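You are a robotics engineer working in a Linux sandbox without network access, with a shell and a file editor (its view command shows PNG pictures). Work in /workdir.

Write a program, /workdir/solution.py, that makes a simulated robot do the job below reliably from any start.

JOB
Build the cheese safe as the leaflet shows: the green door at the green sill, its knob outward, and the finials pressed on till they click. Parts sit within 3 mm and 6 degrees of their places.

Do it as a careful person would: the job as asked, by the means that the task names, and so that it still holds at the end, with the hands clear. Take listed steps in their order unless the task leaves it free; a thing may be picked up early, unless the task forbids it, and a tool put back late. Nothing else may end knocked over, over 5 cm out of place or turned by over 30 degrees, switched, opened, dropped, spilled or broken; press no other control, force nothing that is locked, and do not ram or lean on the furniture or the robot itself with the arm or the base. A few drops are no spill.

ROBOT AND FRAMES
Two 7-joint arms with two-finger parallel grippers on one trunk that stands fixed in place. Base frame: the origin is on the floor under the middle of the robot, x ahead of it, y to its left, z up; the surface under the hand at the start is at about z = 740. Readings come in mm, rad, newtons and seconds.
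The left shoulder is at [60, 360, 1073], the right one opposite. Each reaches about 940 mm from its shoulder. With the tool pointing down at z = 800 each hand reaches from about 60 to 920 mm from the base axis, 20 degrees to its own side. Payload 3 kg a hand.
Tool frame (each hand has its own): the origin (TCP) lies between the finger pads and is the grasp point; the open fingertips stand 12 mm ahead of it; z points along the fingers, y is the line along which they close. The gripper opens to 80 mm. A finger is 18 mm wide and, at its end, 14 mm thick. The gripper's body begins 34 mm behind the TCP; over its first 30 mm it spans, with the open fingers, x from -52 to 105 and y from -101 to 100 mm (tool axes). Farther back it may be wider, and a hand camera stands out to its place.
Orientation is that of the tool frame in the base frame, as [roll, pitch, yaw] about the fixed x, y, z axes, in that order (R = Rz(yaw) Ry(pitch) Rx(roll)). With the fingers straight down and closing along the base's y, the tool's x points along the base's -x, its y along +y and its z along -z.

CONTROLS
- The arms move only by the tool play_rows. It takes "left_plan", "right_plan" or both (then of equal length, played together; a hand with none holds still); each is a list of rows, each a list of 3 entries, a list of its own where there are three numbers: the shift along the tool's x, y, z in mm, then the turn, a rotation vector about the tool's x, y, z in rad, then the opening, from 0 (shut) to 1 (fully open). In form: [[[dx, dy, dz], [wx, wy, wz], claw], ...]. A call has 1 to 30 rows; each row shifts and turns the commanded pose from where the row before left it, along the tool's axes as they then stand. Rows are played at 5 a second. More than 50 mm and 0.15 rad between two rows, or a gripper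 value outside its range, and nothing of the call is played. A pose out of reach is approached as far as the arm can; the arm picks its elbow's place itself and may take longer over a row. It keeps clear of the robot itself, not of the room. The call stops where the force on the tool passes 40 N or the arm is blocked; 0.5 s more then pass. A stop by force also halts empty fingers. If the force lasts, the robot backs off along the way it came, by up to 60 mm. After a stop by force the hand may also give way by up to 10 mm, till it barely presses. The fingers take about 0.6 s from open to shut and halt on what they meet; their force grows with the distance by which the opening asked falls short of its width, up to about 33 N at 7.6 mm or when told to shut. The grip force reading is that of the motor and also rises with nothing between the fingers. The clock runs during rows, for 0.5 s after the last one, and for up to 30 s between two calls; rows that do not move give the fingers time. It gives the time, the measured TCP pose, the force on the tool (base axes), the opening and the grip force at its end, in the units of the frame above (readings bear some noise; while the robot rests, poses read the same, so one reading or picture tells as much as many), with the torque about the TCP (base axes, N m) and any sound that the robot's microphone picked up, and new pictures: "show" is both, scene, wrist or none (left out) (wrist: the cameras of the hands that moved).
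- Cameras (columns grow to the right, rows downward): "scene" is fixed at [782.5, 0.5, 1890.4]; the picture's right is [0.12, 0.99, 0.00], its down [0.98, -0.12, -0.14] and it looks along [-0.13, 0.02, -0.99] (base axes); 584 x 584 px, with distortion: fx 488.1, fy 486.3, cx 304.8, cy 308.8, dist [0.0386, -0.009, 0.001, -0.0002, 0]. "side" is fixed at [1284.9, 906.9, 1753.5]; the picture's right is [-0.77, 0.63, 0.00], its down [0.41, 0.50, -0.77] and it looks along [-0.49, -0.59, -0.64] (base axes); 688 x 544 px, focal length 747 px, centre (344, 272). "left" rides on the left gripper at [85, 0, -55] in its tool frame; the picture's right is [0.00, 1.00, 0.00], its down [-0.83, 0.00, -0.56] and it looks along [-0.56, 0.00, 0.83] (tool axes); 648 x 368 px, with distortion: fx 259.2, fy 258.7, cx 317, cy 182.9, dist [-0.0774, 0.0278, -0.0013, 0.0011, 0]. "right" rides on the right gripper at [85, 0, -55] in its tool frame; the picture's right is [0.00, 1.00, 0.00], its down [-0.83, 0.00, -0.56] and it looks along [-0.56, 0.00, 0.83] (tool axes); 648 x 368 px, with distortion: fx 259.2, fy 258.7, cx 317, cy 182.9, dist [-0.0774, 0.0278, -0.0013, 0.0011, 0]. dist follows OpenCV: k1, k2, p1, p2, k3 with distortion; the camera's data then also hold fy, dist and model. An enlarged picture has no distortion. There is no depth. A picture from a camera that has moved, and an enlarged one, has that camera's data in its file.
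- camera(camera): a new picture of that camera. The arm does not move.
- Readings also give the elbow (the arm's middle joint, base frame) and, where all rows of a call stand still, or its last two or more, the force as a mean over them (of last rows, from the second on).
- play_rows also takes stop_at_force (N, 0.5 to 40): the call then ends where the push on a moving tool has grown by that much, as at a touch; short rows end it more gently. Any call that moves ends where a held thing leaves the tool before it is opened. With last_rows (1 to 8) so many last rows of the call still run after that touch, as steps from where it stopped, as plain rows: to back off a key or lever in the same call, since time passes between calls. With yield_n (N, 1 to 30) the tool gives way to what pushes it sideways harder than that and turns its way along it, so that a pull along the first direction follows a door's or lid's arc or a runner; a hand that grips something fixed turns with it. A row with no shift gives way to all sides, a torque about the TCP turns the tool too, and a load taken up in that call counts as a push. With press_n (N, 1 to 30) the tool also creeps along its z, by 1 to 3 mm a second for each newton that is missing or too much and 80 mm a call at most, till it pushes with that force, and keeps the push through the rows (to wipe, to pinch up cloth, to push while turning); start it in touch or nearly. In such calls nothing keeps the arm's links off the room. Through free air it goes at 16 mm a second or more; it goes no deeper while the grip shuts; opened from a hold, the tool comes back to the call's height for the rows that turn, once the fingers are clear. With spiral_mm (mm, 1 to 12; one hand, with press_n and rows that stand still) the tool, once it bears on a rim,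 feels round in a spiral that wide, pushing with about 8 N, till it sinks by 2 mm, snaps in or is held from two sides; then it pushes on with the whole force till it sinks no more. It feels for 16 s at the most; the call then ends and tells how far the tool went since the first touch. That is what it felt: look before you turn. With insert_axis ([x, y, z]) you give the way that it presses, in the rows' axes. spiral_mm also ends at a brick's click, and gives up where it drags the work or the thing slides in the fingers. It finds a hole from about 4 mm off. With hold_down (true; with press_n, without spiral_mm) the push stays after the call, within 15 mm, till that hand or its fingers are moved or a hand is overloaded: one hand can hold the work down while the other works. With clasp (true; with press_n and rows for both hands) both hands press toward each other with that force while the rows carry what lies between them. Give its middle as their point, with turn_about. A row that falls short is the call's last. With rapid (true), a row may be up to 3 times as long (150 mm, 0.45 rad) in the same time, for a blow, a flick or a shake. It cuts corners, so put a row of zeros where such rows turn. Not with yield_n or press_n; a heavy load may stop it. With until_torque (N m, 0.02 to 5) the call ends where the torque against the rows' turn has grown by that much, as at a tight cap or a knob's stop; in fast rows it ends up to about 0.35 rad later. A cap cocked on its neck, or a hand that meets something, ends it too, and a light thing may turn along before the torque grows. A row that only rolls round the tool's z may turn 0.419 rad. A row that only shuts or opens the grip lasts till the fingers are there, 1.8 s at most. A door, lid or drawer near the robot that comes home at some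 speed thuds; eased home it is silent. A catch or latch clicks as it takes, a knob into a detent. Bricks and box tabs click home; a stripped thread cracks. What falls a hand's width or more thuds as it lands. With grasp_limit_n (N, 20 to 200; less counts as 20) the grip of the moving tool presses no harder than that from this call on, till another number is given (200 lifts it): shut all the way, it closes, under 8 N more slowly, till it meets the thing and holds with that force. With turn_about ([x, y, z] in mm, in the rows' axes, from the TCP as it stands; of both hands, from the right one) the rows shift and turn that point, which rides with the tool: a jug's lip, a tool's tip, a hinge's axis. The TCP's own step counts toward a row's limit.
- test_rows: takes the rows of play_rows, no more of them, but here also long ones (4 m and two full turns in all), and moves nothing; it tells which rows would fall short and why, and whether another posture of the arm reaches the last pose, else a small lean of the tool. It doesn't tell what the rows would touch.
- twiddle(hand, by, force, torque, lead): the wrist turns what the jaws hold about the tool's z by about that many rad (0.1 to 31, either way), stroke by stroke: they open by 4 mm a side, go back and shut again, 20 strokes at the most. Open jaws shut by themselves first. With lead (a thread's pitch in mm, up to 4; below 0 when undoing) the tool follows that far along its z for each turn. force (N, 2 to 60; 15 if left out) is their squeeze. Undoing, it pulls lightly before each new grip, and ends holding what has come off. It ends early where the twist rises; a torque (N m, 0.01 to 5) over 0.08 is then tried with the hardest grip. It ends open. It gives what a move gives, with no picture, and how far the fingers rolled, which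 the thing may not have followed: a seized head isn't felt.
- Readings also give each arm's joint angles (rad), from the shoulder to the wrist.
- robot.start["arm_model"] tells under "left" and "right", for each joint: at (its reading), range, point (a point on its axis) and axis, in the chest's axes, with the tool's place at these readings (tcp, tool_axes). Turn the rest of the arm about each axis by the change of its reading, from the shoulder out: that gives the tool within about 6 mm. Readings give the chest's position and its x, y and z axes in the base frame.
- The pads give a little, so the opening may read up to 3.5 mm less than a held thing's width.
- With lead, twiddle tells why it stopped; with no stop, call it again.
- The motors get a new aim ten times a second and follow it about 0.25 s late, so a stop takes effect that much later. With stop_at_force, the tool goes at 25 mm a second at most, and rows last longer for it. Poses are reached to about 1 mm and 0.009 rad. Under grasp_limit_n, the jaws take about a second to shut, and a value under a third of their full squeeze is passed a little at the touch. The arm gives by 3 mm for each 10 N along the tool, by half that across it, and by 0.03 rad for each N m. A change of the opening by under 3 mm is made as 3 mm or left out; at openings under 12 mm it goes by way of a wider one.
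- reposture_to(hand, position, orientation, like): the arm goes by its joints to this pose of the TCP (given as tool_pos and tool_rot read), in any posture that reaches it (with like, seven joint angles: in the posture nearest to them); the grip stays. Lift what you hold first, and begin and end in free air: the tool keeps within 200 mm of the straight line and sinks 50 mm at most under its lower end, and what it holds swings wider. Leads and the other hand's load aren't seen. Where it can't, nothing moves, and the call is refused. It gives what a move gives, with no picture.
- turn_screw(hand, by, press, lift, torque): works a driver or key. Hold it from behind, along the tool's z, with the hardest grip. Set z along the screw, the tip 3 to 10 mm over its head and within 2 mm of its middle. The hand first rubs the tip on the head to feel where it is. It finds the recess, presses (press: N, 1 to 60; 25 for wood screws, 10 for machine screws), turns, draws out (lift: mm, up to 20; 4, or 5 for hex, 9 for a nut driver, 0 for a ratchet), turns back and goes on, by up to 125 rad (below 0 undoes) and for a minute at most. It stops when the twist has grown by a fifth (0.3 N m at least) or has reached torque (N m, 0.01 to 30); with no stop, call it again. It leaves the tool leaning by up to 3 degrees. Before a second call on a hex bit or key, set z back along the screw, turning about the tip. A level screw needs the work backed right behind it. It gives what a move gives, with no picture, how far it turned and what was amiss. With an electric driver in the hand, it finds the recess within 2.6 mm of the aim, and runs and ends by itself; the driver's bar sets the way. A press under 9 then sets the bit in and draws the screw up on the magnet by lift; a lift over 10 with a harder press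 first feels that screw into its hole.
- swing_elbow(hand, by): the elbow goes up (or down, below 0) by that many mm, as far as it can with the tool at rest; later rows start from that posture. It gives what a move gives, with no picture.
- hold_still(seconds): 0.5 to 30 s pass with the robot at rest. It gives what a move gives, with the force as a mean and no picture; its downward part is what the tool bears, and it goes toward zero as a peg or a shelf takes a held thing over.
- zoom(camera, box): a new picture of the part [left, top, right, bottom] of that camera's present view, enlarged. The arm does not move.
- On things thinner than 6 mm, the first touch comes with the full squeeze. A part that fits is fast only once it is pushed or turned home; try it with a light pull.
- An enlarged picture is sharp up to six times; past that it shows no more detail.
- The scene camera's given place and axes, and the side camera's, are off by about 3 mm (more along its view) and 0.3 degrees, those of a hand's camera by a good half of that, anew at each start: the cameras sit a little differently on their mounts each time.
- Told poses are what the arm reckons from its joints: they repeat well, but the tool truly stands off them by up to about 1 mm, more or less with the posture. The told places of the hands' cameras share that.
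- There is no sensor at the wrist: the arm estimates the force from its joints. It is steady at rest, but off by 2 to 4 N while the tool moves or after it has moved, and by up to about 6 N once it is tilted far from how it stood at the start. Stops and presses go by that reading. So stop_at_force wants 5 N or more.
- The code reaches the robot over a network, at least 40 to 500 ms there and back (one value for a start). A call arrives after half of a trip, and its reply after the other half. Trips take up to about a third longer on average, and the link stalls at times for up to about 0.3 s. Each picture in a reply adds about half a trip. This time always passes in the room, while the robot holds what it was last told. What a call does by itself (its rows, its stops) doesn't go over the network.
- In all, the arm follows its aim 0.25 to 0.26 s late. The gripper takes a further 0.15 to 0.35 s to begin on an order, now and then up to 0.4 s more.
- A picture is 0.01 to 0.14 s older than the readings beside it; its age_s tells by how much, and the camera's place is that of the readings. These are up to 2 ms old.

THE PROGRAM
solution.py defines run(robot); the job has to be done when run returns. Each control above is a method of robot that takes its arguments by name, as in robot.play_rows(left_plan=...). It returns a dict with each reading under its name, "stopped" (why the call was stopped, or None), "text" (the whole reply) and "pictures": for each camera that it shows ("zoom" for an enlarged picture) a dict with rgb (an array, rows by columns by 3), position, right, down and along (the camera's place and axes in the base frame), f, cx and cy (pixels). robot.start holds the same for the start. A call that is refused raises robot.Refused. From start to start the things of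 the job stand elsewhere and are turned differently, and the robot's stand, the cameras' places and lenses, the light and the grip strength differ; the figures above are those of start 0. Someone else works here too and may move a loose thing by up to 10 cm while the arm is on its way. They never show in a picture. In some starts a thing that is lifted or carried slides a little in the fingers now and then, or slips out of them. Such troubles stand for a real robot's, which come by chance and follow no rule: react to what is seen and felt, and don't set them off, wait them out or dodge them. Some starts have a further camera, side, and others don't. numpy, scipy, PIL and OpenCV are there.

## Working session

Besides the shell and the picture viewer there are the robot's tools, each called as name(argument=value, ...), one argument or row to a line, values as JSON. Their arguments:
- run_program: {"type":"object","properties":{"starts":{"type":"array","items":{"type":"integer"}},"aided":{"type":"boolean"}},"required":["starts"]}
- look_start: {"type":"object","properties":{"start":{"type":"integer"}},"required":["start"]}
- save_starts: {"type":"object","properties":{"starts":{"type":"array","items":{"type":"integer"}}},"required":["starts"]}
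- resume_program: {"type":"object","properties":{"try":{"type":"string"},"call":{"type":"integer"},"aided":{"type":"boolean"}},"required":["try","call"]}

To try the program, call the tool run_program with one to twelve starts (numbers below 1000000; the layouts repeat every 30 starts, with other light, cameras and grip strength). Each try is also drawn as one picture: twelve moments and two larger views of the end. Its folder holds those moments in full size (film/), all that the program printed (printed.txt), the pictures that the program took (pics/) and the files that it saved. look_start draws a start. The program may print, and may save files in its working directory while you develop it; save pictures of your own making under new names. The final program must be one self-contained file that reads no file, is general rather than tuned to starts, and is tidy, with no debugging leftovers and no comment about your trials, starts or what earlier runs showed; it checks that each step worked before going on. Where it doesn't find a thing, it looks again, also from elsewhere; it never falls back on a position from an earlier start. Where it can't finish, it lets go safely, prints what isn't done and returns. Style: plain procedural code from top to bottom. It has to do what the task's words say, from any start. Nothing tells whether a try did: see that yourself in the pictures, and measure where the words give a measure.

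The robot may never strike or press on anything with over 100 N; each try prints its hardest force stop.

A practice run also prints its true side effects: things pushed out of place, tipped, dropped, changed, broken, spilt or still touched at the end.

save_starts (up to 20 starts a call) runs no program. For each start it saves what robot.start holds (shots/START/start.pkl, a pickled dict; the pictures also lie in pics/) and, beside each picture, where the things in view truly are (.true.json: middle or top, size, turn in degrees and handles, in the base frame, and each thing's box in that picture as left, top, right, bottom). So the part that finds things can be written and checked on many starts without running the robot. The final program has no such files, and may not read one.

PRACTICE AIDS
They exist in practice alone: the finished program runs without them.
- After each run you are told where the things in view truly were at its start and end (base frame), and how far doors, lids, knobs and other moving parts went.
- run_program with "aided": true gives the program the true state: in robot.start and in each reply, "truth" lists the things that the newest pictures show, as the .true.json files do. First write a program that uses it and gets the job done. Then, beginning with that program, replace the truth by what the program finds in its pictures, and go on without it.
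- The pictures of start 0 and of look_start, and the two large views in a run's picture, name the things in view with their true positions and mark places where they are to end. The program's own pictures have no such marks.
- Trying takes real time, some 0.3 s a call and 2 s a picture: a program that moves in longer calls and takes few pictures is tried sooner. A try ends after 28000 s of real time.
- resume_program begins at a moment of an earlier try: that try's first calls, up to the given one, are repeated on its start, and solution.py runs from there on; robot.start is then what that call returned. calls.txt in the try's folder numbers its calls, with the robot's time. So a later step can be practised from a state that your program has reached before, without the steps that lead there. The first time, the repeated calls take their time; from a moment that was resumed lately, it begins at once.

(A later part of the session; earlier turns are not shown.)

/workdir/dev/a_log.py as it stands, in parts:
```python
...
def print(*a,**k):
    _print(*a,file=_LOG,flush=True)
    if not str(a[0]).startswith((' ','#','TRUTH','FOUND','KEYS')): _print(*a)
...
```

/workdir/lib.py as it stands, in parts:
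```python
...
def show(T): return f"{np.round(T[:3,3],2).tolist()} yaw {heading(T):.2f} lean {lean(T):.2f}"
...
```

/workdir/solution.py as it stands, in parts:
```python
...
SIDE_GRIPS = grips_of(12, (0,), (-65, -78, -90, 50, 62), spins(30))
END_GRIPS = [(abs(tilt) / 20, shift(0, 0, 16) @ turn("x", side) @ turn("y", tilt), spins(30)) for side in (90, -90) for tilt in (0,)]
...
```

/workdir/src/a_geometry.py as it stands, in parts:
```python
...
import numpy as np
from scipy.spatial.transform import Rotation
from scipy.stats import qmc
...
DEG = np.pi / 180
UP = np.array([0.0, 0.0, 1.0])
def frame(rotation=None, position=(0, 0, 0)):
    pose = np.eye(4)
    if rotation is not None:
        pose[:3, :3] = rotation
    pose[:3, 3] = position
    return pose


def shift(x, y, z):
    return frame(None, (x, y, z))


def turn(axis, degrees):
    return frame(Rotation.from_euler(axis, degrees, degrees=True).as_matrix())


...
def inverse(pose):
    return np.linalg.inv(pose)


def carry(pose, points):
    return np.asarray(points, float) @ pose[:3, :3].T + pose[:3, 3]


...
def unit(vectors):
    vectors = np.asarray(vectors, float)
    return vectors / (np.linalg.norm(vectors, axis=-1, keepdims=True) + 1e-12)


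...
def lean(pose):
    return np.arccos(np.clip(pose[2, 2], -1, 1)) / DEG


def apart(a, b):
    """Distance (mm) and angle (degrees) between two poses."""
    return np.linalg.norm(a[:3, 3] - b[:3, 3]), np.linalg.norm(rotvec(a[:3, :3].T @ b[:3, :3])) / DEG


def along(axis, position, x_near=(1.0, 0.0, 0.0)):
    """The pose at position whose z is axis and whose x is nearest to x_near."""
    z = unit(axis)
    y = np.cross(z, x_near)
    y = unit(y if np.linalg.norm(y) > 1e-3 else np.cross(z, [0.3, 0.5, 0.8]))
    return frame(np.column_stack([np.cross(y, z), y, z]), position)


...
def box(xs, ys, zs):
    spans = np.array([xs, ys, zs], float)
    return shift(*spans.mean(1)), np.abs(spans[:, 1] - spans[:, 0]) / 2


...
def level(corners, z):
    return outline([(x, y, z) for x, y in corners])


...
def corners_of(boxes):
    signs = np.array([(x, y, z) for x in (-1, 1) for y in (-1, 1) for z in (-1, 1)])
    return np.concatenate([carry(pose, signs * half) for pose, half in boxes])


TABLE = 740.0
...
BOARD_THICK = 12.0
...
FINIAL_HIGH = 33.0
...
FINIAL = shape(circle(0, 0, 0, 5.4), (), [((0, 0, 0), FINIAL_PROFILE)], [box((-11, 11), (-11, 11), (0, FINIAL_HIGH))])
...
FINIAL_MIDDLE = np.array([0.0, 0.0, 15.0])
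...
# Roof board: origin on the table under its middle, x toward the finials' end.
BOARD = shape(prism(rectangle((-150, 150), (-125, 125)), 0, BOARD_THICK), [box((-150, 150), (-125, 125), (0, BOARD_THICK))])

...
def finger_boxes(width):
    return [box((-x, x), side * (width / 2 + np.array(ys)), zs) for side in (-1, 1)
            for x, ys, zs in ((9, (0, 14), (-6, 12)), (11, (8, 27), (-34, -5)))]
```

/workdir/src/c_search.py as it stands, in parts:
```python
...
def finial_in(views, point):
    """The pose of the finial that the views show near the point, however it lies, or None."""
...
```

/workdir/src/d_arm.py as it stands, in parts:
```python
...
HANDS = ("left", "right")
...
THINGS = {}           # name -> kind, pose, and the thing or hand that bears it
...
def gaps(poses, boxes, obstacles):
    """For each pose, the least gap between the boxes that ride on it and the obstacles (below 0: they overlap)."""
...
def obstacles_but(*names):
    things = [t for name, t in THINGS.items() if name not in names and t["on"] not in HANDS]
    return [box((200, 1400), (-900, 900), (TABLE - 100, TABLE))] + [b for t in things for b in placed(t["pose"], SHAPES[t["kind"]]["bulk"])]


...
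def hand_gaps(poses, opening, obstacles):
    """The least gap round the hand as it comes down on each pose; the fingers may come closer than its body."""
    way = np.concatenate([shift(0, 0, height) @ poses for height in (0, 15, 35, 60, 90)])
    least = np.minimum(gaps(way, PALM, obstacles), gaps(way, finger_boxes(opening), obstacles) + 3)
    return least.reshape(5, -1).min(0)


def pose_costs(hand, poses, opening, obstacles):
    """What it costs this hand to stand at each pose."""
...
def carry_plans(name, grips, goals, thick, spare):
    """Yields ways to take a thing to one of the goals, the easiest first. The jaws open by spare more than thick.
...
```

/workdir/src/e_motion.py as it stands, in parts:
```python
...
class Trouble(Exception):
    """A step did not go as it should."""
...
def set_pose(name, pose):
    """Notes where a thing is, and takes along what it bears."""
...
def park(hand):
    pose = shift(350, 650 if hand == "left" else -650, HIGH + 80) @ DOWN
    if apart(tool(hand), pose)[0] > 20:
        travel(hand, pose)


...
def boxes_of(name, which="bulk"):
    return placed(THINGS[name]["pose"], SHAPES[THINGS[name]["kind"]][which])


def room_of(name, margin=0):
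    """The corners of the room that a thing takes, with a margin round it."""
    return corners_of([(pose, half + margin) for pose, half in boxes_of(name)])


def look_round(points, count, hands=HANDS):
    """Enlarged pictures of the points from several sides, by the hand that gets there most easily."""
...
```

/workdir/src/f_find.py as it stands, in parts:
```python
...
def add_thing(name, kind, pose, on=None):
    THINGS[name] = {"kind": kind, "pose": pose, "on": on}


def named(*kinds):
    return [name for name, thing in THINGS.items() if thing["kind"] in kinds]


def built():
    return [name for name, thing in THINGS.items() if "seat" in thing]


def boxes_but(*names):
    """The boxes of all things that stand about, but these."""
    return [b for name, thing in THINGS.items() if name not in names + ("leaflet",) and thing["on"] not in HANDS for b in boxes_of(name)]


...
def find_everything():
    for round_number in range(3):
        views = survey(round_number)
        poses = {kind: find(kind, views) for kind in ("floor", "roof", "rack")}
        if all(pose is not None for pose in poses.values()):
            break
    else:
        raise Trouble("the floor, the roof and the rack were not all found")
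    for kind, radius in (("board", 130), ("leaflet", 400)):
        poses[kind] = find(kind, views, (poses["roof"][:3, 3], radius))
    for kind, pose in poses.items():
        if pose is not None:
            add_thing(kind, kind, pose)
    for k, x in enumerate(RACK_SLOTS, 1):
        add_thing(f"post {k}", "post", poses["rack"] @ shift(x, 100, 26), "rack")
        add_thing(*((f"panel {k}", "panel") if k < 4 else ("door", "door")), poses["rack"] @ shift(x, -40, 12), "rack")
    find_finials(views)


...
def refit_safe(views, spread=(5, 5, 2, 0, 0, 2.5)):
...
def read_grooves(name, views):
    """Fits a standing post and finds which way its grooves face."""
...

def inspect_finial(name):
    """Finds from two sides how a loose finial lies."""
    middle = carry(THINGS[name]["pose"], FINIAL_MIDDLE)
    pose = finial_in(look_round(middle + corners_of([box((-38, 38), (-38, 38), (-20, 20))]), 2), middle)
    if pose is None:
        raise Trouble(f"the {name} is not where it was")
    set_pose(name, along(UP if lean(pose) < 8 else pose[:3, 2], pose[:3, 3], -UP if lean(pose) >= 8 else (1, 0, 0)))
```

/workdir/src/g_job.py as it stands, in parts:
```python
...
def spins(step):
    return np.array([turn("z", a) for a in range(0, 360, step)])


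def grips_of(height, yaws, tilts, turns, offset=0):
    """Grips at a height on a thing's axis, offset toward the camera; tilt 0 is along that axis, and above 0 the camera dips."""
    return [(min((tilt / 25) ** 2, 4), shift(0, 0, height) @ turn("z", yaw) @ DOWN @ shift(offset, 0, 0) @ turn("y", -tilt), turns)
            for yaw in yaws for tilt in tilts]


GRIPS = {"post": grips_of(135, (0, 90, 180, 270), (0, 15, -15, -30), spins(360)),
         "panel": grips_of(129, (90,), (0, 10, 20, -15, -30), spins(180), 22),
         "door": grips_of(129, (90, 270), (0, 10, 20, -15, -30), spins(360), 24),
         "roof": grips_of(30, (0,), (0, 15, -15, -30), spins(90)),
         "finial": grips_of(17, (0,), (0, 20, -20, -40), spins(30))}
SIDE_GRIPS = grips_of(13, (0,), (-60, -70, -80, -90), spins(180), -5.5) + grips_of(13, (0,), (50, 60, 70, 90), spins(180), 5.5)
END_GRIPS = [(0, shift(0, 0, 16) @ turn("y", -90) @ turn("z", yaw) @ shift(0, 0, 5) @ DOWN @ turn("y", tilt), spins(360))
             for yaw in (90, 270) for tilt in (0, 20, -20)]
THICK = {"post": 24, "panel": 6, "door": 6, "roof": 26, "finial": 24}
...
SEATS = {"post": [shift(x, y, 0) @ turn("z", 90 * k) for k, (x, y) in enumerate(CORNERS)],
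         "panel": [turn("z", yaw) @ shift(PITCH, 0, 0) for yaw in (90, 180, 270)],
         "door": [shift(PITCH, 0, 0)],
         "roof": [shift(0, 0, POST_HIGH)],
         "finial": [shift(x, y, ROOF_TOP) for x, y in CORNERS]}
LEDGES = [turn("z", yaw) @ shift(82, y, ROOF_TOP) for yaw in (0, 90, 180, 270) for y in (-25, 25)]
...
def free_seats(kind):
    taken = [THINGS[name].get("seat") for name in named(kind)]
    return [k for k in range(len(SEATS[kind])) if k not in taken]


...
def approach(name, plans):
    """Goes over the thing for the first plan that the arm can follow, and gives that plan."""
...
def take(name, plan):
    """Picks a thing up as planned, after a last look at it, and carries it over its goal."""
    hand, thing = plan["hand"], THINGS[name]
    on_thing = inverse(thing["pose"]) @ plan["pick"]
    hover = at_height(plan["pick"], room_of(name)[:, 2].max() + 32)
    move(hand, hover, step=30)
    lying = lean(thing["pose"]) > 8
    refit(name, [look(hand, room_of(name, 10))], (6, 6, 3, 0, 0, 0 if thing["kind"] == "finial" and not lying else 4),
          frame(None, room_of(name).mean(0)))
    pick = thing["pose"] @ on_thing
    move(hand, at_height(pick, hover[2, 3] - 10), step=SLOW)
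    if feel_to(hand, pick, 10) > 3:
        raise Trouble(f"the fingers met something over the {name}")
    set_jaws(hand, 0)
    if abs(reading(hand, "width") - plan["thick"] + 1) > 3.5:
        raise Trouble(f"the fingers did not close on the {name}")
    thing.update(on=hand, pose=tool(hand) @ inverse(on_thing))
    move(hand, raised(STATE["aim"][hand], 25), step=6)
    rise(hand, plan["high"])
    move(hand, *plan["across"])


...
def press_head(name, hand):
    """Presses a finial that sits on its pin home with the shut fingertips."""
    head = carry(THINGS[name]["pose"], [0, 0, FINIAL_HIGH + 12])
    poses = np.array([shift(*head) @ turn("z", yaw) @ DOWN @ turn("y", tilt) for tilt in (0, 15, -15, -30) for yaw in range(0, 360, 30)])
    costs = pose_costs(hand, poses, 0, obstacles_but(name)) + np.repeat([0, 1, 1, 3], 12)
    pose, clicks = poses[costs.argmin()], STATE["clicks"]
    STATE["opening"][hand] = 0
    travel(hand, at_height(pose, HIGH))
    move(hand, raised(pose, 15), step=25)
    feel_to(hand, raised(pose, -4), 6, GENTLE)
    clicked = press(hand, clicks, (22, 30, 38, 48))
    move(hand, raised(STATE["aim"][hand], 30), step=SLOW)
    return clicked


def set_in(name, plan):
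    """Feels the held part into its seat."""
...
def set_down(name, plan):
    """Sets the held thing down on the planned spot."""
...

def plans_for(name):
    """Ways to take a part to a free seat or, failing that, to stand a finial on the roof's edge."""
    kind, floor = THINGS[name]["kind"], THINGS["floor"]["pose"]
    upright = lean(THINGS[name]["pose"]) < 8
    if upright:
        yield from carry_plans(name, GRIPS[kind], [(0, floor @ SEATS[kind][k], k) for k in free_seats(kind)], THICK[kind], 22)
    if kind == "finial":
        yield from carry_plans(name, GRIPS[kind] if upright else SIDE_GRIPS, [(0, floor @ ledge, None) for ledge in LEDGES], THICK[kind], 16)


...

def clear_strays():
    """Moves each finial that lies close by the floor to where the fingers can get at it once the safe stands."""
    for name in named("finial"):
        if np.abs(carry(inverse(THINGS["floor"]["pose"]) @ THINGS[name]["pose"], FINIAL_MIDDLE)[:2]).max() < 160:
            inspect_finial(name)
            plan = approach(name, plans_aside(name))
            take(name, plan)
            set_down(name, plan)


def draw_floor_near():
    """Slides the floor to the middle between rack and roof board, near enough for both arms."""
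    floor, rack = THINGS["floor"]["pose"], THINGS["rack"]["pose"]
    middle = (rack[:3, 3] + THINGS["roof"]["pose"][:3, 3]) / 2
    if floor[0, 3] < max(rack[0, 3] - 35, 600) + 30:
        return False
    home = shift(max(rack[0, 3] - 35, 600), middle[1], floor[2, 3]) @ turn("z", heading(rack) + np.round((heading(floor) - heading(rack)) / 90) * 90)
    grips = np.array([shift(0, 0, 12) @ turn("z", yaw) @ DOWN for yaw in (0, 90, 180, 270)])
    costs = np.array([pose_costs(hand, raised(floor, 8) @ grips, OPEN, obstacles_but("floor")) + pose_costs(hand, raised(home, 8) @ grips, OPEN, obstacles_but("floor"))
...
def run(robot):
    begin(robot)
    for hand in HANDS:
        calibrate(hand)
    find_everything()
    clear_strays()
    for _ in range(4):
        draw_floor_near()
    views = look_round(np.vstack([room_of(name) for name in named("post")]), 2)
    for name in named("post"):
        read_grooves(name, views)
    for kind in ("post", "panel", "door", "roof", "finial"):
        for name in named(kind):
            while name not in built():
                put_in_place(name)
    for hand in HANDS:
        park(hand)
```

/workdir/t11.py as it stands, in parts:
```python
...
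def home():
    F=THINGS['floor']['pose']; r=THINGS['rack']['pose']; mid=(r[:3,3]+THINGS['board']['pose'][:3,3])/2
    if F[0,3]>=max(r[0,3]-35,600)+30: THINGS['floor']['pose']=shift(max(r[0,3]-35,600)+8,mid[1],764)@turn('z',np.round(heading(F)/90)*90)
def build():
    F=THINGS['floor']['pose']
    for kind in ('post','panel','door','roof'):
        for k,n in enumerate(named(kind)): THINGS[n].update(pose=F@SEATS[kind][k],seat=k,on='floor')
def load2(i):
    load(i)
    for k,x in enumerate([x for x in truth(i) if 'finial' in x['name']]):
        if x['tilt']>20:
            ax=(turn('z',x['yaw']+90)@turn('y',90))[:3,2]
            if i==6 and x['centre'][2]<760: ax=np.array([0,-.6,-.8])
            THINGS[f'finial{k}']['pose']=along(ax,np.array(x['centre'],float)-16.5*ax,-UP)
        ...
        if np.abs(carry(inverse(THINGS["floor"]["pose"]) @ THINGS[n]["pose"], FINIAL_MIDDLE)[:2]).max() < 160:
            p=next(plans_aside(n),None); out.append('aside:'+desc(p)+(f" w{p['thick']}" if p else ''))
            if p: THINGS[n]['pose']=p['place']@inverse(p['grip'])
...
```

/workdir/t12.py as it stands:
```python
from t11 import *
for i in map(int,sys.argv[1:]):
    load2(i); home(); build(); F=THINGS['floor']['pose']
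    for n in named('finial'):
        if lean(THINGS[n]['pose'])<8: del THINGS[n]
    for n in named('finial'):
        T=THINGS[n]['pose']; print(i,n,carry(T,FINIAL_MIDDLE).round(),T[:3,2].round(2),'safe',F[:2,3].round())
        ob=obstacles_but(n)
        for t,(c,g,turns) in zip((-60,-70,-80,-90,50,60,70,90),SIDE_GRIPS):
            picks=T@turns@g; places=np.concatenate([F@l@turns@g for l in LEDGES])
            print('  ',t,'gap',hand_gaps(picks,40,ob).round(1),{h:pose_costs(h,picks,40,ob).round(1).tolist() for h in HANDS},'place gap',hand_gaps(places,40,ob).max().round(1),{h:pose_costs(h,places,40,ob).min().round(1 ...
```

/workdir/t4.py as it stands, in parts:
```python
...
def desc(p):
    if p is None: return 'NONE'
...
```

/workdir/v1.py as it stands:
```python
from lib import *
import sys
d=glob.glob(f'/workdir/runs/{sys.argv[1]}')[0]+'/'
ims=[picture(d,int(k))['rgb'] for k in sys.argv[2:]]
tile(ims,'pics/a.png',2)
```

```bash
cd /workdir && sed -i 's|SIDE_GRIPS = .*|SIDE_GRIPS = grips_of(16, (0,), (-60, -70, -80, -90), spins(180), -5.5) + grips_of(16, (0,), (60, 70, 80, 90), spins(180), 5.5)|' src/g_job.py; python t11.py $(seq 0 29); python t12.py 21 28
```

```text
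0 aside:l c2.1 t0/0 w24 0.6
2 NONE 0.1
3 NONE | l c5.5 t0/90 0.3
5 l c5.5 t0/90 0.3
6 aside:NONE | NONE | l c5.7 t10/80 0.3
7 l c6.0 t20/70 0.3
9 NONE 0.1
11 l c5.4 t0/90 0.3
12 l c5.5 t0/90 0.3
13 l c5.5 t0/90 | l c5.6 t0/90 0.6
14 aside:l c6.5 t0/0 w24 | l c6.5 t30/60 0.3
15 NONE | l c5.7 t0/90 0.4
16 l c8.6 t20/70 0.3
17 NONE | l c5.5 t0/90 0.3
18 aside:NONE | NONE | NONE 0.1
19 l c5.7 t10/80 0.4
20 l c5.8 t10/80 0.3
21 NONE | l c7.1 t20/70 0.3
22 aside:l c2.1 t0/0 w24 | l c5.7 t10/80 1.0
23 l c5.8 t20/70 | l c5.8 t10/80 0.5
25 aside:NONE | NONE | l c6.0 t20/70 | NONE 0.5
26 aside:NONE | NONE | l c6.9 t20/70 | l c5.7 t10/80 0.7
27 NONE 0.2
28 aside:NONE | NONE | l c5.9 t20/70 0.5
29 aside:NONE | NONE | r c5.7 t0/90 | r c5.7 t10/80 1.1
21 finial0 [776.  81. 764.] [0.48 0.87 0.  ] safe [ 646. -110.]
   -60 gap [-95.1   5.6] {'left': [inf, inf], 'right': [inf, inf]} place gap 5.2 {'left': np.float64(1.0), 'right': np.float64(0.9)}
   -70 gap [-95.8   6.1] {'left': [inf, inf], 'right': [inf, inf]} place gap 6.4 {'left': np.float64(0.9), 'right': np.float64(0.8)}
   -80 gap [-84.3   7.1] {'left': [inf, 1.0], 'right': [inf, inf]} place gap 8.1 {'left': np.float64(0.9), 'right': np.float64(0.7)}
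   -90 gap [-73.5   8.5] {'left': [inf, inf], 'right': [inf, inf]} place gap 8.0 {'left': np.float64(inf), 'right': np.float64(0.7)}
   50 gap [  5.6 -95.1] {'left': [inf, inf], 'right': [inf, inf]} place gap 5.2 {'left': np.float64(1.0), 'right': np.float64(0.9)}
   60 gap [  1.3 -95.8] {'left': [inf, inf], 'right': [inf, inf]} place gap 6.4 {'left': np.float64(0.9), 'right': np.float64(0.8)}
   70 gap [-13.5 -84.3] {'left': [inf, inf], 'right': [inf, inf]} place gap 8.1 {'left': np.float64(0.8), 'right': np.float64(0.7)}
   90 gap [-13.6 -73.5] {'left': [inf, inf], 'right': [inf, inf]} place gap 8.0 {'left': np.float64(inf), 'right': np.float64(0.7)}
21 finial2 [786. 173. 764.] [-0.88  0.47  0.  ] safe [ 646. -110.]
   -60 gap [-95.1   5.6] {'left': [inf, inf], 'right': [inf, inf]} place gap 5.2 {'left': np.float64(1.0), 'right': np.float64(0.9)}
   -70 gap [-95.8   6.1] {'left': [inf, 0.7], 'right': [inf, inf]} place gap 6.4 {'left': np.float64(0.9), 'right': np.float64(0.8)}
   -80 gap [-84.3   7.1] {'left': [inf, 0.6], 'right': [inf, inf]} place gap 8.1 {'left': np.float64(0.9), 'right': np.float64(0.7)}
   -90 gap [-73.5   8.5] {'left': [inf, 0.5], 'right': [inf, inf]} place gap 8.0 {'left': np.float64(inf), 'right': np.float64(0.7)}
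   50 gap [  5.6 -95.1] {'left': [inf, inf], 'right': [inf, inf]} place gap 5.2 {'left': np.float64(1.0), 'right': np.float64(0.9)}
   60 gap [  6.1 -95.8] {'left': [1.4, inf], 'right': [inf, inf]} place gap 6.4 {'left': np.float64(0.9), 'right': np.float64(0.8)}
   70 gap [  7.1 -84.3] {'left': [1.2, inf], 'right': [inf, inf]} place gap 8.1 {'left': np.float64(0.8), 'right': np.float64(0.7)}
   90 gap [  8.5 -73.5] {'left': [1.2, inf], 'right': [inf, inf]} place gap 8.0 {'left': np.float64(inf), 'right': np.float64(0.7)}
28 finial0 [794. 191. 764.] [ 0.84 -0.54  0.  ] safe [643.  30.]
   -60 gap [-95.1  -6.1] {'left': [inf, inf], 'right': [inf, inf]} place gap 5.2 {'left': np.float64(0.9), 'right': np.float64(1.0)}
   -70 gap [-95.8 -12.7] {'left': [inf, inf], 'right': [inf, inf]} place gap 6.4 {'left': np.float64(0.8), 'right': np.float64(0.9)}
   -80 gap [-84.3 -22.6] {'left': [inf, inf], 'right': [inf, inf]} place gap 8.1 {'left': np.float64(0.7), 'right': np.float64(0.8)}
   -90 gap [-73.5 -26.5] {'left': [inf, inf], 'right': [inf, inf]} place gap 8.0 {'left': np.float64(0.8), 'right': np.float64(0.8)}
   50 gap [ -6.1 -95.1] {'left': [inf, inf], 'right': [inf, inf]} place gap 5.2 {'left': np.float64(0.9), 'right': np.float64(1.0)}
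   60 gap [-12.7 -95.8] {'left': [inf, inf], 'right': [inf, inf]} place gap 6.4 {'left': np.float64(0.8), 'right': np.float64(0.9)}
   70 gap [-22.6 -84.3] {'left': [inf, inf], 'right': [inf, inf]} place gap 8.1 {'left': np.float64(0.7), 'right': np.float64(0.8)}
   90 gap [-26.5 -73.5] {'left': [inf, inf], 'right': [inf, inf]} place gap 8.0 {'left': np.float64(0.8), 'right': np.float64(0.8)}
28 finial1 [799. 256. 764.] [-0.93  0.36  0.  ] safe [643.  30.]
   -60 gap [-95.1   5.6] {'left': [inf, 0.7], 'right': [inf, inf]} place gap 5.2 {'left': np.float64(0.9), 'right': np.float64(1.0)}
   -70 gap [-95.8   5.4] {'left': [inf, 0.7], 'right': [inf, inf]} place gap 6.4 {'left': np.float64(0.8), 'right': np.float64(0.9)}
   -80 gap [-84.3   5.4] {'left': [inf, 0.7], 'right': [inf, inf]} place gap 8.1 {'left': np.float64(0.7), 'right': np.float64(0.8)}
   -90 gap [-73.5   5.4] {'left': [inf, 0.8], 'right': [inf, inf]} place gap 8.0 {'left': np.float64(0.8), 'right': np.float64(0.8)}
   50 gap [  5.6 -95.1] {'left': [inf, inf], 'right': [inf, inf]} place gap 5.2 {'left': np.float64(0.9), 'right': np.float64(1.0)}
   60 gap [  5.4 -95.8] {'left': [1.5, inf], 'right': [inf, inf]} place gap 6.4 {'left': np.float64(0.8), 'right': np.float64(0.9)}
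   70 gap [  5.4 -84.3] {'left': [1.4, inf], 'right': [inf, inf]} place gap 8.1 {'left': np.float64(0.7), 'right': np.float64(0.8)}
   90 gap [  5.4 -73.5] {'left': [1.4, inf], 'right': [inf, inf]} place gap 8.0 {'left': np.float64(0.8), 'right': np.float64(0.8)}
```

```bash
cd /workdir && cat > t12.py <<'EOF'
from t11 import *
for i in map(int,sys.argv[1:]):
    load2(i); F=THINGS['floor']['pose']
    print(i,'floor',show(F),'board',show(THINGS['board']['pose']))
    for n in named('finial'):
        T=THINGS[n]['pose']; print(i,n,carry(T,FINIAL_MIDDLE).round(),T[:3,2].round(2))
        if np.abs(carry(inverse(F) @ T, FINIAL_MIDDLE)[:2]).max() > 160: continue
        ob=obstacles_but(n)
        for G,op in ((SIDE_GRIPS,36),(END_GRIPS,45)):
            picks=np.concatenate([T@turns@g for c,g,turns in G])
            print('   gap',hand_gaps(picks,op,ob).round(0),'fingers',gaps(picks,finger_boxes(op),ob).round(0),{h:pose_costs(h,picks,op,ob).min().round(1) for h in HANDS})
EOF
python t12.py 6 18 25 26 28 29
```

```text
6 floor [698.0, 83.0, 764.0] yaw -93.00 lean 0.00 board [618.96, 348.57, 740.0] yaw 3.00 lean 0.00
6 finial0 [743. 220. 757.] [ 0.  -0.6 -0.8]
   gap [-101.  -70.  -99.  -67. -117.  -50. -119.  -37.  -61. -101.  -40.  -99.
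  -33. -117.  -21. -119.] fingers [-22.  -8. -21.  -7. -19.  -3. -19.   2.  -8. -22.  -7. -21.  -3. -19.
   2. -19.] {'left': np.float64(inf), 'right': np.float64(inf)}
   gap [-52. -60. -60. -52. -60. -60.] fingers [-17. -20. -20. -17. -20. -20.] {'left': np.float64(inf), 'right': np.float64(inf)}
6 finial1 [751. 285. 764.] [0.74 0.67 0.  ]
6 finial2 [735. 386. 767.] [0. 0. 1.]
6 finial3 [731. 446. 767.] [0. 0. 1.]
18 floor [702.0, 80.0, 764.0] yaw -177.00 lean 0.00 board [618.0, 358.0, 740.0] yaw 0.00 lean 0.00
18 finial0 [741. 205. 752.] [ 0.99 -0.12  0.  ]
   gap [-107.  -13.  -89.  -13.  -73.  -12.  -68.  -12.  -13. -107.  -13.  -89.
  -12.  -73.  -12.  -68.] fingers [-28. -16. -29. -16. -29. -15. -27. -15. -16. -28. -16. -29. -15. -29.
 -15. -27.] {'left': np.float64(inf), 'right': np.float64(inf)}
   gap [ 1.  2. -2.  1. -2. -3.] fingers [-2. -1. -5. -2. -5. -1.] {'left': np.float64(inf), 'right': np.float64(inf)}
18 finial1 [729. 292. 764.] [-0.14 -0.99  0.  ]
18 finial2 [736. 388. 767.] [0. 0. 1.]
18 finial3 [736. 448. 767.] [0. 0. 1.]
25 floor [657.0, -30.0, 764.0] yaw 92.00 lean 0.00 board [670.0, 255.0, 740.0] yaw 0.00 lean 0.00
25 finial0 [772.  90. 752.] [-1.    0.03  0.  ]
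   gap [-107.   -2.  -89.   -0.  -73.    1.  -68.    3.   -2. -107.   -0.  -89.
    1.  -73.    3.  -68.] fingers [-28.  -5. -29.  -3. -29.  -2. -27.  -0.  -5. -28.  -3. -29.  -2. -29.
  -0. -27.] {'left': np.float64(inf), 'right': np.float64(inf)}
   gap [ 5.  2. -6.  5.  3.  1.] fingers [ 2. -1. -0.  2. -0. -1.] {'left': np.float64(0.8), 'right': np.float64(inf)}
25 finial1 [784. 214. 764.] [-0.84  0.54  0.  ]
25 finial2 [788. 285. 767.] [0. 0. 1.]
25 finial3 [802. 325. 764.] [0.24 0.97 0.  ]
26 floor [628.0, 84.0, 764.0] yaw 0.00 lean 0.00 board [620.0, 355.0, 740.0] yaw 0.00 lean 0.00
26 finial0 [734. 209. 752.] [1. 0. 0.]
   gap [-107.   -8.  -89.   -7.  -73.   -5.  -68.   -4.   -8. -107.   -7.  -89.
   -5.  -73.   -4.  -68.] fingers [-28. -11. -29. -10. -29.  -8. -27.  -7. -11. -28. -10. -29.  -8. -29.
  -7. -27.] {'left': np.float64(inf), 'right': np.float64(inf)}
   gap [  8.   6.   1.   8.   6. -10.] fingers [5. 3. 3. 5. 3. 3.] {'left': np.float64(0.5), 'right': np.float64(inf)}
26 finial1 [746. 310. 764.] [1.   0.09 0.  ]
26 finial2 [738. 385. 767.] [0. 0. 1.]
26 finial3 [744. 438. 764.] [-0.42  0.91  0.  ]
28 floor [696.0, 25.0, 764.0] yaw 6.00 lean 0.00 board [670.0, 305.0, 740.0] yaw 0.00 lean 0.00
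28 finial0 [794. 191. 764.] [ 0.84 -0.54  0.  ]
   gap [-95.   6. -96.   6. -84.   7. -73.   9.   6. -95.   6. -96.   7. -84.
   9. -73.] fingers [-17.   3. -17.   3. -17.   4. -15.   6.   3. -17.   3. -17.   4. -17.
   6. -15.] {'left': np.float64(0.5), 'right': np.float64(inf)}
   gap [5. 6. 4. 5. 4. 6.] fingers [2. 3. 1. 2. 1. 3.] {'left': np.float64(0.8), 'right': np.float64(inf)}
28 finial1 [799. 256. 764.] [-0.93  0.36  0.  ]
28 finial2 [788. 335. 767.] [0. 0. 1.]
28 finial3 [788. 395. 767.] [0. 0. 1.]
29 floor [716.0, 10.0, 764.0] yaw 177.00 lean 0.00 board [675.0, -257.52, 740.0] yaw -179.00 lean 0.00
29 finial0 [ 565. -114.  752.] [-1.   -0.03  0.  ]
   gap [-107.   -6.  -89.   -6.  -73.   -5.  -68.   -3.   -6. -107.   -6.  -89.
   -5.  -73.   -3.  -68.] fingers [-28.  -9. -29.  -9. -29.  -8. -27.  -6.  -9. -28.  -9. -29.  -8. -29.
  -6. -27.] {'left': np.float64(inf), 'right': np.float64(inf)}
   gap [  8.   6.   6.   8.   6. -15.] fingers [5. 3. 3. 5. 3. 3.] {'left': np.float64(0.5), 'right': np.float64(0.5)}
29 finial1 [ 557. -229.  767.] [0. 0. 1.]
29 finial2 [ 555. -268.  764.] [-0.09 -1.    0.  ]
29 finial3 [ 566. -327.  764.] [ 0.44 -0.9   0.  ]
```

```bash
cd /workdir && grep -n 'true#' runs/014_start5/log.txt | grep finial | cut -c1-220; grep -h 'true#' runs/014_start3/log.txt runs/013_start2/log.txt | grep finial | cut -c1-200; python v1.py 014_start5 33 34
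```

```text
(no output)
```

View /workdir/pics/a.png

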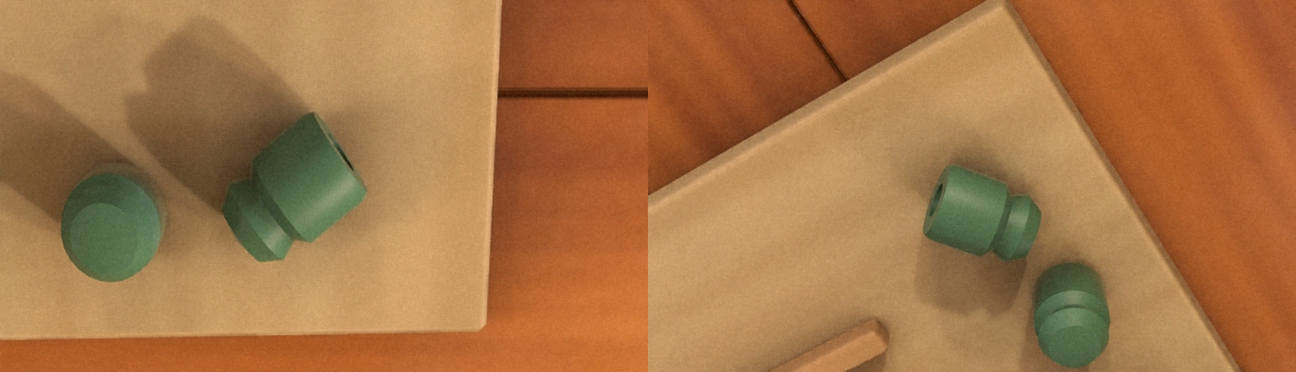

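```bash
cd /workdir && python - <<'EOF'
p='src/a_geometry.py'; s=open(p).read()
s=s.replace('''[box((-150, 150), (-125, 125), (0, BOARD_THICK))])''','''[box((-150, 150), (-125, 125), (0, BOARD_THICK))],
              (), [box((-120, 60), (-90, 90), (0, BOARD_THICK + 10))])''')
s=s.replace("from scipy.spatial","from scipy.optimize import linear_sum_assignment\nfrom scipy.spatial")
open(p,'w').write(s)

p='src/f_find.py'; s=open(p).read()
s=s.replace('''    for kind, pose in poses.items():
        if pose is not None:
''','''    if poses["board"] is not None and carry(inverse(poses["board"]), poses["roof"][:3, 3])[0] > 0:
        poses["board"] = poses["board"] @ turn("z", 180)
    for kind, pose in poses.items():
        if pose is not None:
''')
a=s.index('def inspect_finial')
s=s[:a]+'''def top_under(point, boxes):
    """The height of the first thing that lies under the point."""
    for z in np.arange(point[2], TABLE, -0.5):
        if any((np.abs(carry(inverse(pose), [point[0], point[1], z])) <= half).all() for pose, half in boxes):
            return z
    return TABLE


def rest_finial(name):
    """Puts right the height and the lean of a finial that stands or lies on something level."""
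    pose = THINGS[name]["pose"]
    middle, axis = carry(pose, FINIAL_MIDDLE), pose[:3, 2]
    level_axis, height = (UP, FINIAL_MIDDLE[2]) if lean(pose) < 12 else (unit(axis * [1, 1, 0]), 12)
    z = top_under(middle, [b for other in named("floor", "roof", "rack", "board") for b in boxes_of(other, "boxes")]) + height
    if axis @ level_axis > np.cos(12 * DEG) and abs(middle[2] - z) < 6:
        middle[2], axis = z, level_axis
    set_pose(name, along(axis, middle, -UP if axis[2] < 1 else (1, 0, 0)) @ shift(*-FINIAL_MIDDLE))


def inspect_finial(name):
    """Finds from two sides how a loose finial lies."""
    middle = carry(THINGS[name]["pose"], FINIAL_MIDDLE)
    pose = finial_in(look_round(middle + corners_of([box((-38, 38), (-38, 38), (-20, 20))]), 2), middle)
    if pose is None:
        raise Trouble(f"the {name} is not where it was")
    set_pose(name, pose)
    rest_finial(name)
'''
open(p,'w').write(s)

p='src/g_job.py'; s=open(p).read()
s=s.replace('''END_GRIPS = ''','''STEEP_GRIPS = grips_of(16, (0,), (-105, -120, -135), spins(180), -5.5) + grips_of(16, (0,), (105, 120, 135), spins(180), 5.5)
END_GRIPS = ''')
s=s.replace("for tilt in (0, 15, -15, -30) for yaw in range(0, 360, 30)])","for tilt in (0, 15, -15, 30) for yaw in range(0, 360, 30)])")
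s=s.replace('''          frame(None, room_of(name).mean(0)))
''','''          frame(None, room_of(name).mean(0)))
    if thing["kind"] == "finial":
        rest_finial(name)
''')
a=s.index('def plans_for'); b=s.index('def draw_floor_near')
s=s[:a]+'''def upright(name):
    return lean(THINGS[name]["pose"]) < 8


def plans_to_seats(name, seat_costs):
    kind = THINGS[name]["kind"]
    goals = [(cost, THINGS["floor"]["pose"] @ SEATS[kind][k], k) for k, cost in seat_costs.items() if upright(name)]
    return carry_plans(name, GRIPS[kind], goals, THICK[kind], 20)


def plans_to_ledge(name):
    """Ways to stand a finial on the edge of the safe's roof."""
    goals = [(0, THINGS["floor"]["pose"] @ ledge, None) for ledge in LEDGES]
    return carry_plans(name, GRIPS["finial"] if upright(name) else SIDE_GRIPS, goals, THICK["finial"], 14)


def plans_aside(name):
    """Ways to put a finial down in the open, on or beside the roof board, with its head up or toward the robot."""
    board = THINGS["board"]["pose"]
    side = np.sign(carry(inverse(board), THINGS["floor"]["pose"][:3, 3])[1])
    spots = [carry(board, (x, -side * 180, 0)) for x in (-40, 10, 60)] + [carry(board, (118, -side * y, BOARD_THICK)) for y in (0, 40, 80)]
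    rests = [np.eye(4)] if upright(name) else [shift(0, 0, 12) @ turn("z", yaw) @ turn("y", 90) @ shift(*-FINIAL_MIDDLE) for yaw in (130, 180, 230)]
    poses = np.array([shift(*spot) @ rest for spot in spots for rest in rests])
    room = gaps(poses, FINIAL["bulk"], boxes_but(name, "board"))
    goals = [(0, pose, None) for gap, pose in zip(room, poses) if gap > 20 and apart(pose, THINGS[name]["pose"])[0] > 30]
    yield from carry_plans(name, GRIPS["finial"] if upright(name) else SIDE_GRIPS + STEEP_GRIPS, goals, THICK["finial"], 12)
    yield from carry_plans(name, END_GRIPS, goals, FINIAL_HIGH, 12)


def carry_out(name, plans):
    plan = approach(name, plans)
    take(name, plan)
    if plan["label"] is None:
        set_down(name, plan)
    else:
        set_in(name, plan)


def loose(kind):
    return [name for name in named(kind) if name not in built()]


def next_pair(kind):
    """Shares out the free seats so that all are within reach; gives the hardest part and what each seat costs it."""
    names, seats = loose(kind), free_seats(kind)
    costs = np.array([[next(plans_to_seats(name, {k: 0}), {"cost": 50})["cost"] for k in seats] for name in names])
    row, column = max(zip(*linear_sum_assignment(costs)), key=lambda pair: costs[pair] % 50)
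    return names[row], {k: 0 if k == seats[column] else 10 for k in seats}


def place_next(kind):
    name, seat_costs = next_pair(kind)
    if kind == "roof":
        refit_safe(look_round(room_of("floor") + [0, 0, 100], 2, [next(plans_to_seats(name, seat_costs), {"hand": "left"})["hand"]]))
    carry_out(name, plans_to_seats(name, seat_costs))


def place_finials():
    for name in loose("finial"):
        inspect_finial(name)
    while loose("finial"):
        ways = [lambda name: plans_to_seats(name, dict.fromkeys(free_seats("finial"), 0)), plans_to_ledge, plans_aside]
        way, name = next(((way, name) for way in ways for name in loose("finial") if next(way(name), None)), (None, None))
        if way is None:
            raise Trouble("there is no way to take the next finial")
        carry_out(name, way(name))
        if name not in built():
            inspect_finial(name)


def barred_later(name):
    """Whether the finished safe would be in the way of taking this finial."""
    now = {other: dict(thing) for other, thing in THINGS.items()}
    for kind in ("post", "panel", "door", "roof"):
        for other, seat in zip(named(kind), SEATS[kind]):
            THINGS[other]["pose"] = THINGS["floor"]["pose"] @ seat
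    for other in set(named("finial")) - {name}:
        del THINGS[other]
    barred = next(plans_to_ledge(name), None) is None
    THINGS.update(now)
    return barred


def clear_strays():
    """Moves aside each finial that lies too close to the floor, as far as the fingers can get at it."""
    for name in loose("finial"):
        if np.abs(carry(inverse(THINGS["floor"]["pose"]) @ THINGS[name]["pose"], FINIAL_MIDDLE)[:2]).max() < 230:
            inspect_finial(name)
            if barred_later(name) and next(plans_aside(name), None):
                carry_out(name, plans_aside(name))


'''+s[b:]
a=s.index('    clear_strays()\n    for _ in')
s=s[:a]+'''    for _ in range(4):
        draw_floor_near()
    clear_strays()
    views = look_round(np.vstack([room_of(name) for name in named("post")]), 2)
    for name in named("post"):
        read_grooves(name, views)
    for kind in ("post", "panel", "door", "roof"):
        while loose(kind):
            place_next(kind)
    place_finials()
    for hand in HANDS:
        park(hand)
'''
open(p,'w').write(s)
EOF
cat > t13.py <<'EOF'
from t11 import *
def mv(n,p): THINGS[n]['pose']=p['place']@inverse(p['grip'])
for i in map(int,sys.argv[2:]):
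    load2(i); out=[]; t0=time.time(); home()
    for n in named('finial'):
        if np.abs(carry(inverse(THINGS["floor"]["pose"]) @ THINGS[n]["pose"], FINIAL_MIDDLE)[:2]).max() < 230 and barred_later(n):
            p=next(plans_aside(n),None); out.append('early:'+desc(p)+(f" w{p['thick']}" if p else ''))
            if p: mv(n,p)
    if sys.argv[1]=='all':
      for kind in ("post", "panel", "door", "roof"):
        while loose(kind):
            n,sc=next_pair(kind); p=next(plans_to_seats(n,sc),None); out.append(n[:2]+n[-1]+':'+desc(p))
            k=p['label'] if p else free_seats(kind)[0]; THINGS[n].update(pose=THINGS['floor']['pose']@SEATS[kind][k],seat=k)
    else: build()
    for _ in range(14):
        if not loose('finial'): break
        ways = [lambda name: plans_to_seats(name, dict.fromkeys(free_seats("finial"), 0)), plans_to_ledge, plans_aside]
        way, n = next(((way, name) for way in ways for name in loose("finial") if next(way(name), None)), (None, None))
        if way is None: out.append('STUCK '+str([carry(THINGS[n]['pose'],FINIAL_MIDDLE).round().tolist() for n in loose('finial')])); break
        p=next(way(n)); mv(n,p); out.append('SLA'[ways.index(way)]+desc(p).replace(' ',''))
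        if p['label'] is not None: THINGS[n]['seat']=p['label']
    print(i,' '.join(out),round(time.time()-t0,1),flush=True)
EOF
(python t13.py fin $(seq 0 14) > /tmp/a.txt &  python t13.py fin $(seq 15 29) > /tmp/b.txt; wait); cat /tmp/a.txt /tmp/b.txt
```

```text
0 Slc1.1t0/0 Slc4.3t40/40 Slc1.0t0/0 Slc1.2t0/0 4.5
1 Slc2.6t0/0 Slc2.3t20/20 Slc2.8t0/0 Llc1.0t0/0 Src1.0t0/0 5.5
2 early:l c1.2 t0/0 w33.0 Slc1.0t0/0 Slc1.0t0/0 Slc1.0t0/0 Llc6.7t0/90 Src2.4t0/0 5.2
3 early:l c6.0 t10/10 w24 Slc1.0t0/0 Slc1.0t0/0 Llc6.5t10/80 Slc1.0t0/0 Llc5.5t0/90 Src2.3t0/0 5.9
4 Slc1.0t0/0 Slc2.1t20/20 Slc1.0t0/0 Slc1.1t0/0 6.0
5 Slc2.1t20/20 Slc1.0t0/0 Slc1.0t0/0 Llc5.7t0/90 Src1.3t0/0 5.4
6 early:l c8.3 t8/45 w24 Slc1.0t0/0 Slc1.0t0/0 Llc6.0t20/70 Slc1.0t0/0 Llc5.5t0/90 Slc1.0t0/0 6.3
7 Slc2.1t20/20 Slc1.0t0/0 Slc1.0t0/0 Llc6.4t20/70 Src1.0t0/0 6.0
8 Slc2.1t20/20 Slc1.0t0/0 Slc1.0t0/0 Slc1.3t0/0 4.9
9 Slc2.2t20/20 Slc1.2t0/0 Slc1.0t0/0 Alc5.5t0/0 Llc5.8t10/80 Src1.0t0/0 5.9
10 Slc1.1t0/0 Slc1.0t0/0 Slc1.0t0/0 Slc1.2t0/0 5.1
11 Slc2.1t20/20 Slc1.0t0/0 Slc1.0t0/0 Llc5.6t0/90 Src1.4t0/0 5.5
12 Slc1.2t0/0 Slc1.0t0/0 Slc1.0t0/0 Llc5.5t0/90 Src1.0t0/0 5.4
13 Slc2.1t20/20 Slc1.0t0/0 Llc5.5t0/90 Src1.0t0/0 Llc5.6t0/90 Src1.0t0/0 6.5
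14 Slc1.0t0/0 Slc1.0t0/0 Slc1.0t0/0 STUCK [[700.0, 191.0, 764.0]] 4.4
15 early:l c5.1 t0/0 w24 Slc1.0t0/0 Slc1.0t0/0 Llc5.5t0/90 Src1.0t0/0 Llc5.7t0/90 Src1.1t0/0 6.1
16 Slc2.2t20/20 Slc1.2t0/0 Slc1.0t0/0 Llc9.0t20/70 Src1.0t0/0 5.2
17 early:l c4.9 t0/0 w24 Slc1.0t0/0 Slc1.0t0/0 Llc5.6t0/90 Src1.0t0/0 Llc5.5t0/90 Slc1.0t0/0 6.7
18 early:l c1.4 t0/0 w33.0 early:NONE Slc1.0t0/0 Slc1.0t0/0 Llc5.6t0/90 Slc1.0t0/0 Alc5.1t0/0 Llc5.5t0/90 Slc1.0t0/0 7.5
19 Slc2.1t20/20 Slc1.0t0/0 Slc1.0t0/0 Llc5.9t30/60 Slc1.1t0/0 5.8
20 Slc2.1t20/20 Slc1.0t0/0 Slc1.0t0/0 Llc6.1t10/80 Src1.0t0/0 5.5
21 early:NONE Slc2.7t0/0 Slc1.1t0/0 Alc5.1t0/0 Llc7.0t10/80 Src1.0t0/0 STUCK [[776.0, 81.0, 764.0]] 5.6
22 Slc2.1t20/20 Slc1.0t0/0 Slc1.0t0/0 Llc6.0t10/80 Src1.0t0/0 5.7
23 Slc2.6t20/20 Slc1.0t0/0 Llc6.2t20/70 Slc1.0t0/0 Llc6.1t10/80 Slc1.4t0/0 5.5
24 Slc2.1t20/20 Slc1.0t0/0 Slc1.0t0/0 Slc2.1t20/20 5.9
25 early:l c1.9 t0/0 w33.0 Slc1.0t0/0 Llc7.1t20/70 Slc1.0t0/0 Alc4.9t0/0 Alc4.9t0/0 Alc4.9t0/0 Alc4.9t0/0 Alc4.9t0/0 Alc4.9t0/0 Alc4.9t0/0 Alc4.9t0/0 Alc4.9t0/0 Alc4.9t0/0 Alc4.9t0/0 17.2
26 early:l c1.3 t0/0 w33.0 Slc1.0t0/0 Llc6.9t20/70 Slc1.0t0/0 Llc5.8t0/90 Slc1.0t0/0 Llc6.0t10/80 Slc1.1t0/0 7.1
27 Slc2.2t20/20 Slc1.2t0/0 Slc1.0t0/0 Alc5.2t0/0 Llc6.1t10/80 Src1.0t0/0 6.2
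28 early:l c5.4 t15/15 w24 Slc1.0t0/0 Slc1.0t0/0 Llc6.2t20/70 Src1.0t0/0 Llc5.5t0/90 Slc1.0t0/0 6.1
29 early:r c1.0 t0/0 w33.0 Src1.0t0/0 Lrc5.6t10/80 Src1.0t0/0 Lrc5.7t10/80 Src1.0t0/0 Lrc5.8t0/90 Slc1.0t0/0 7.9
```

```bash
cd /workdir && python - <<'EOF'
p='src/g_job.py'; s=open(p).read()
a=s.index('def barred_later'); b=s.index('def clear_strays')
blk=s[a:b]; s=s[:a]+s[b:]
blk='''def barred_later(name, pose):
    """Whether a finial at this pose could not be taken once the safe is roofed."""
    now = {other: dict(thing) for other, thing in THINGS.items()}
    for kind in ("post", "panel", "door", "roof"):
        for other, seat in zip(named(kind), SEATS[kind]):
            THINGS[other]["pose"] = THINGS["floor"]["pose"] @ seat
    for other in named("finial"):
        del THINGS[other]
    add_thing(name, "finial", pose)
    barred = next(plans_to_ledge(name), {"cost": np.inf})["cost"] > 8
    THINGS.update(now)
    return barred


'''
s=s.replace('def plans_aside',blk+'def plans_aside')
s=s.replace("if gap > 20 and apart(pose, THINGS[name][\"pose\"])[0] > 30]","if gap > 20 and not barred_later(name, pose)]")
s=s.replace("if barred_later(name) and","if barred_later(name, THINGS[name][\"pose\"]) and")
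open(p,'w').write(s)
EOF
sed -i 's/barred_later(n)/barred_later(n,THINGS[n]["pose"])/' t13.py
cat > t12.py <<'EOF'
from t11 import *
for i in map(int,sys.argv[1:]):
    load2(i); home(); F=THINGS['floor']['pose']
    print(i,'floor',show(F),'board',show(THINGS['board']['pose']))
    for n in named('finial'):
        T=THINGS[n]['pose']; print(i,n,carry(T,FINIAL_MIDDLE).round(),T[:3,2].round(2))
        if np.abs(carry(inverse(F) @ T, FINIAL_MIDDLE)[:2]).max() > 230: continue
        ob=obstacles_but(n); print('  barred',barred_later(n,T))
        for G,op in ((SIDE_GRIPS,36),(END_GRIPS,45)):
            picks=np.concatenate([T@turns@g for c,g,turns in G])
            print('   gap',hand_gaps(picks,op,ob).round(0),{h:pose_costs(h,picks,op,ob).min().round(1) for h in HANDS})
EOF
python t12.py 14 21; python t13.py fin 14 21 25
```

```text
14 floor [581.0, 33.0, 764.0] yaw 11.00 lean 0.00 board [570.0, 305.0, 740.0] yaw 0.00 lean 0.00
14 finial0 [700. 191. 764.] [-0.39  0.92  0.  ]
  barred False
   gap [-95. -10. -96.   3. -84.   7. -73.   9.   0. -95.   6. -96.   7. -84.
   9. -73.] {'left': np.float64(0.5), 'right': np.float64(inf)}
   gap [8. 6. 6. 8. 6. 6.] {'left': np.float64(0.5), 'right': np.float64(2.1)}
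14 finial1 [688. 275. 767.] [0. 0. 1.]
  barred False
   gap [-15. -25. -20. -25. -34. -46. -42. -47. -36. -36. -55. -55. -67. -67.
 -71. -71.] {'left': np.float64(inf), 'right': np.float64(inf)}
   gap [-76. -76. -76. -76. -76. -76.] {'left': np.float64(inf), 'right': np.float64(inf)}
14 finial2 [688. 335. 767.] [0. 0. 1.]
14 finial3 [688. 395. 767.] [0. 0. 1.]
21 floor [646.0, -110.0, 764.0] yaw 7.00 lean 0.00 board [676.0, 150.52, 740.0] yaw 1.00 lean 0.00
21 finial0 [776.  81. 764.] [0.48 0.87 0.  ]
  barred True
   gap [-95.  -7. -96.  -6. -84.  -5. -73.  -5.  -7. -95.  -6. -96.  -5. -84.
  -5. -73.] {'left': np.float64(inf), 'right': np.float64(inf)}
   gap [ -8. -12. -10.  -8. -10. -12.] {'left': np.float64(inf), 'right': np.float64(inf)}
21 finial1 [794. 123. 767.] [0. 0. 1.]
  barred False
   gap [-12.  -9. -19. -19. -34. -22. -42. -42. -36. -36. -55. -55. -67. -67.
 -71. -71.] {'left': np.float64(inf), 'right': np.float64(inf)}
   gap [-76. -76. -76. -76. -76. -76.] {'left': np.float64(inf), 'right': np.float64(inf)}
21 finial2 [786. 173. 764.] [-0.88  0.47  0.  ]
21 finial3 [792. 243. 767.] [0. 0. 1.]
14 Slc1.0t0/0 Slc1.0t0/0 Slc1.0t0/0 STUCK [[700.0, 191.0, 764.0]] 8.9
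21 early:NONE Slc2.7t0/0 Slc1.1t0/0 Alc5.1t0/0 Llc7.0t10/80 Src1.0t0/0 STUCK [[776.0, 81.0, 764.0]] 15.8
25 early:l c2.0 t0/0 w33.0 Slc1.0t0/0 Llc6.7t10/80 Slc1.0t0/0 Llc7.1t20/70 Src1.1t0/0 Alc5.1t0/0 Llc7.2t20/70 Slc1.1t0/0 14.4
```

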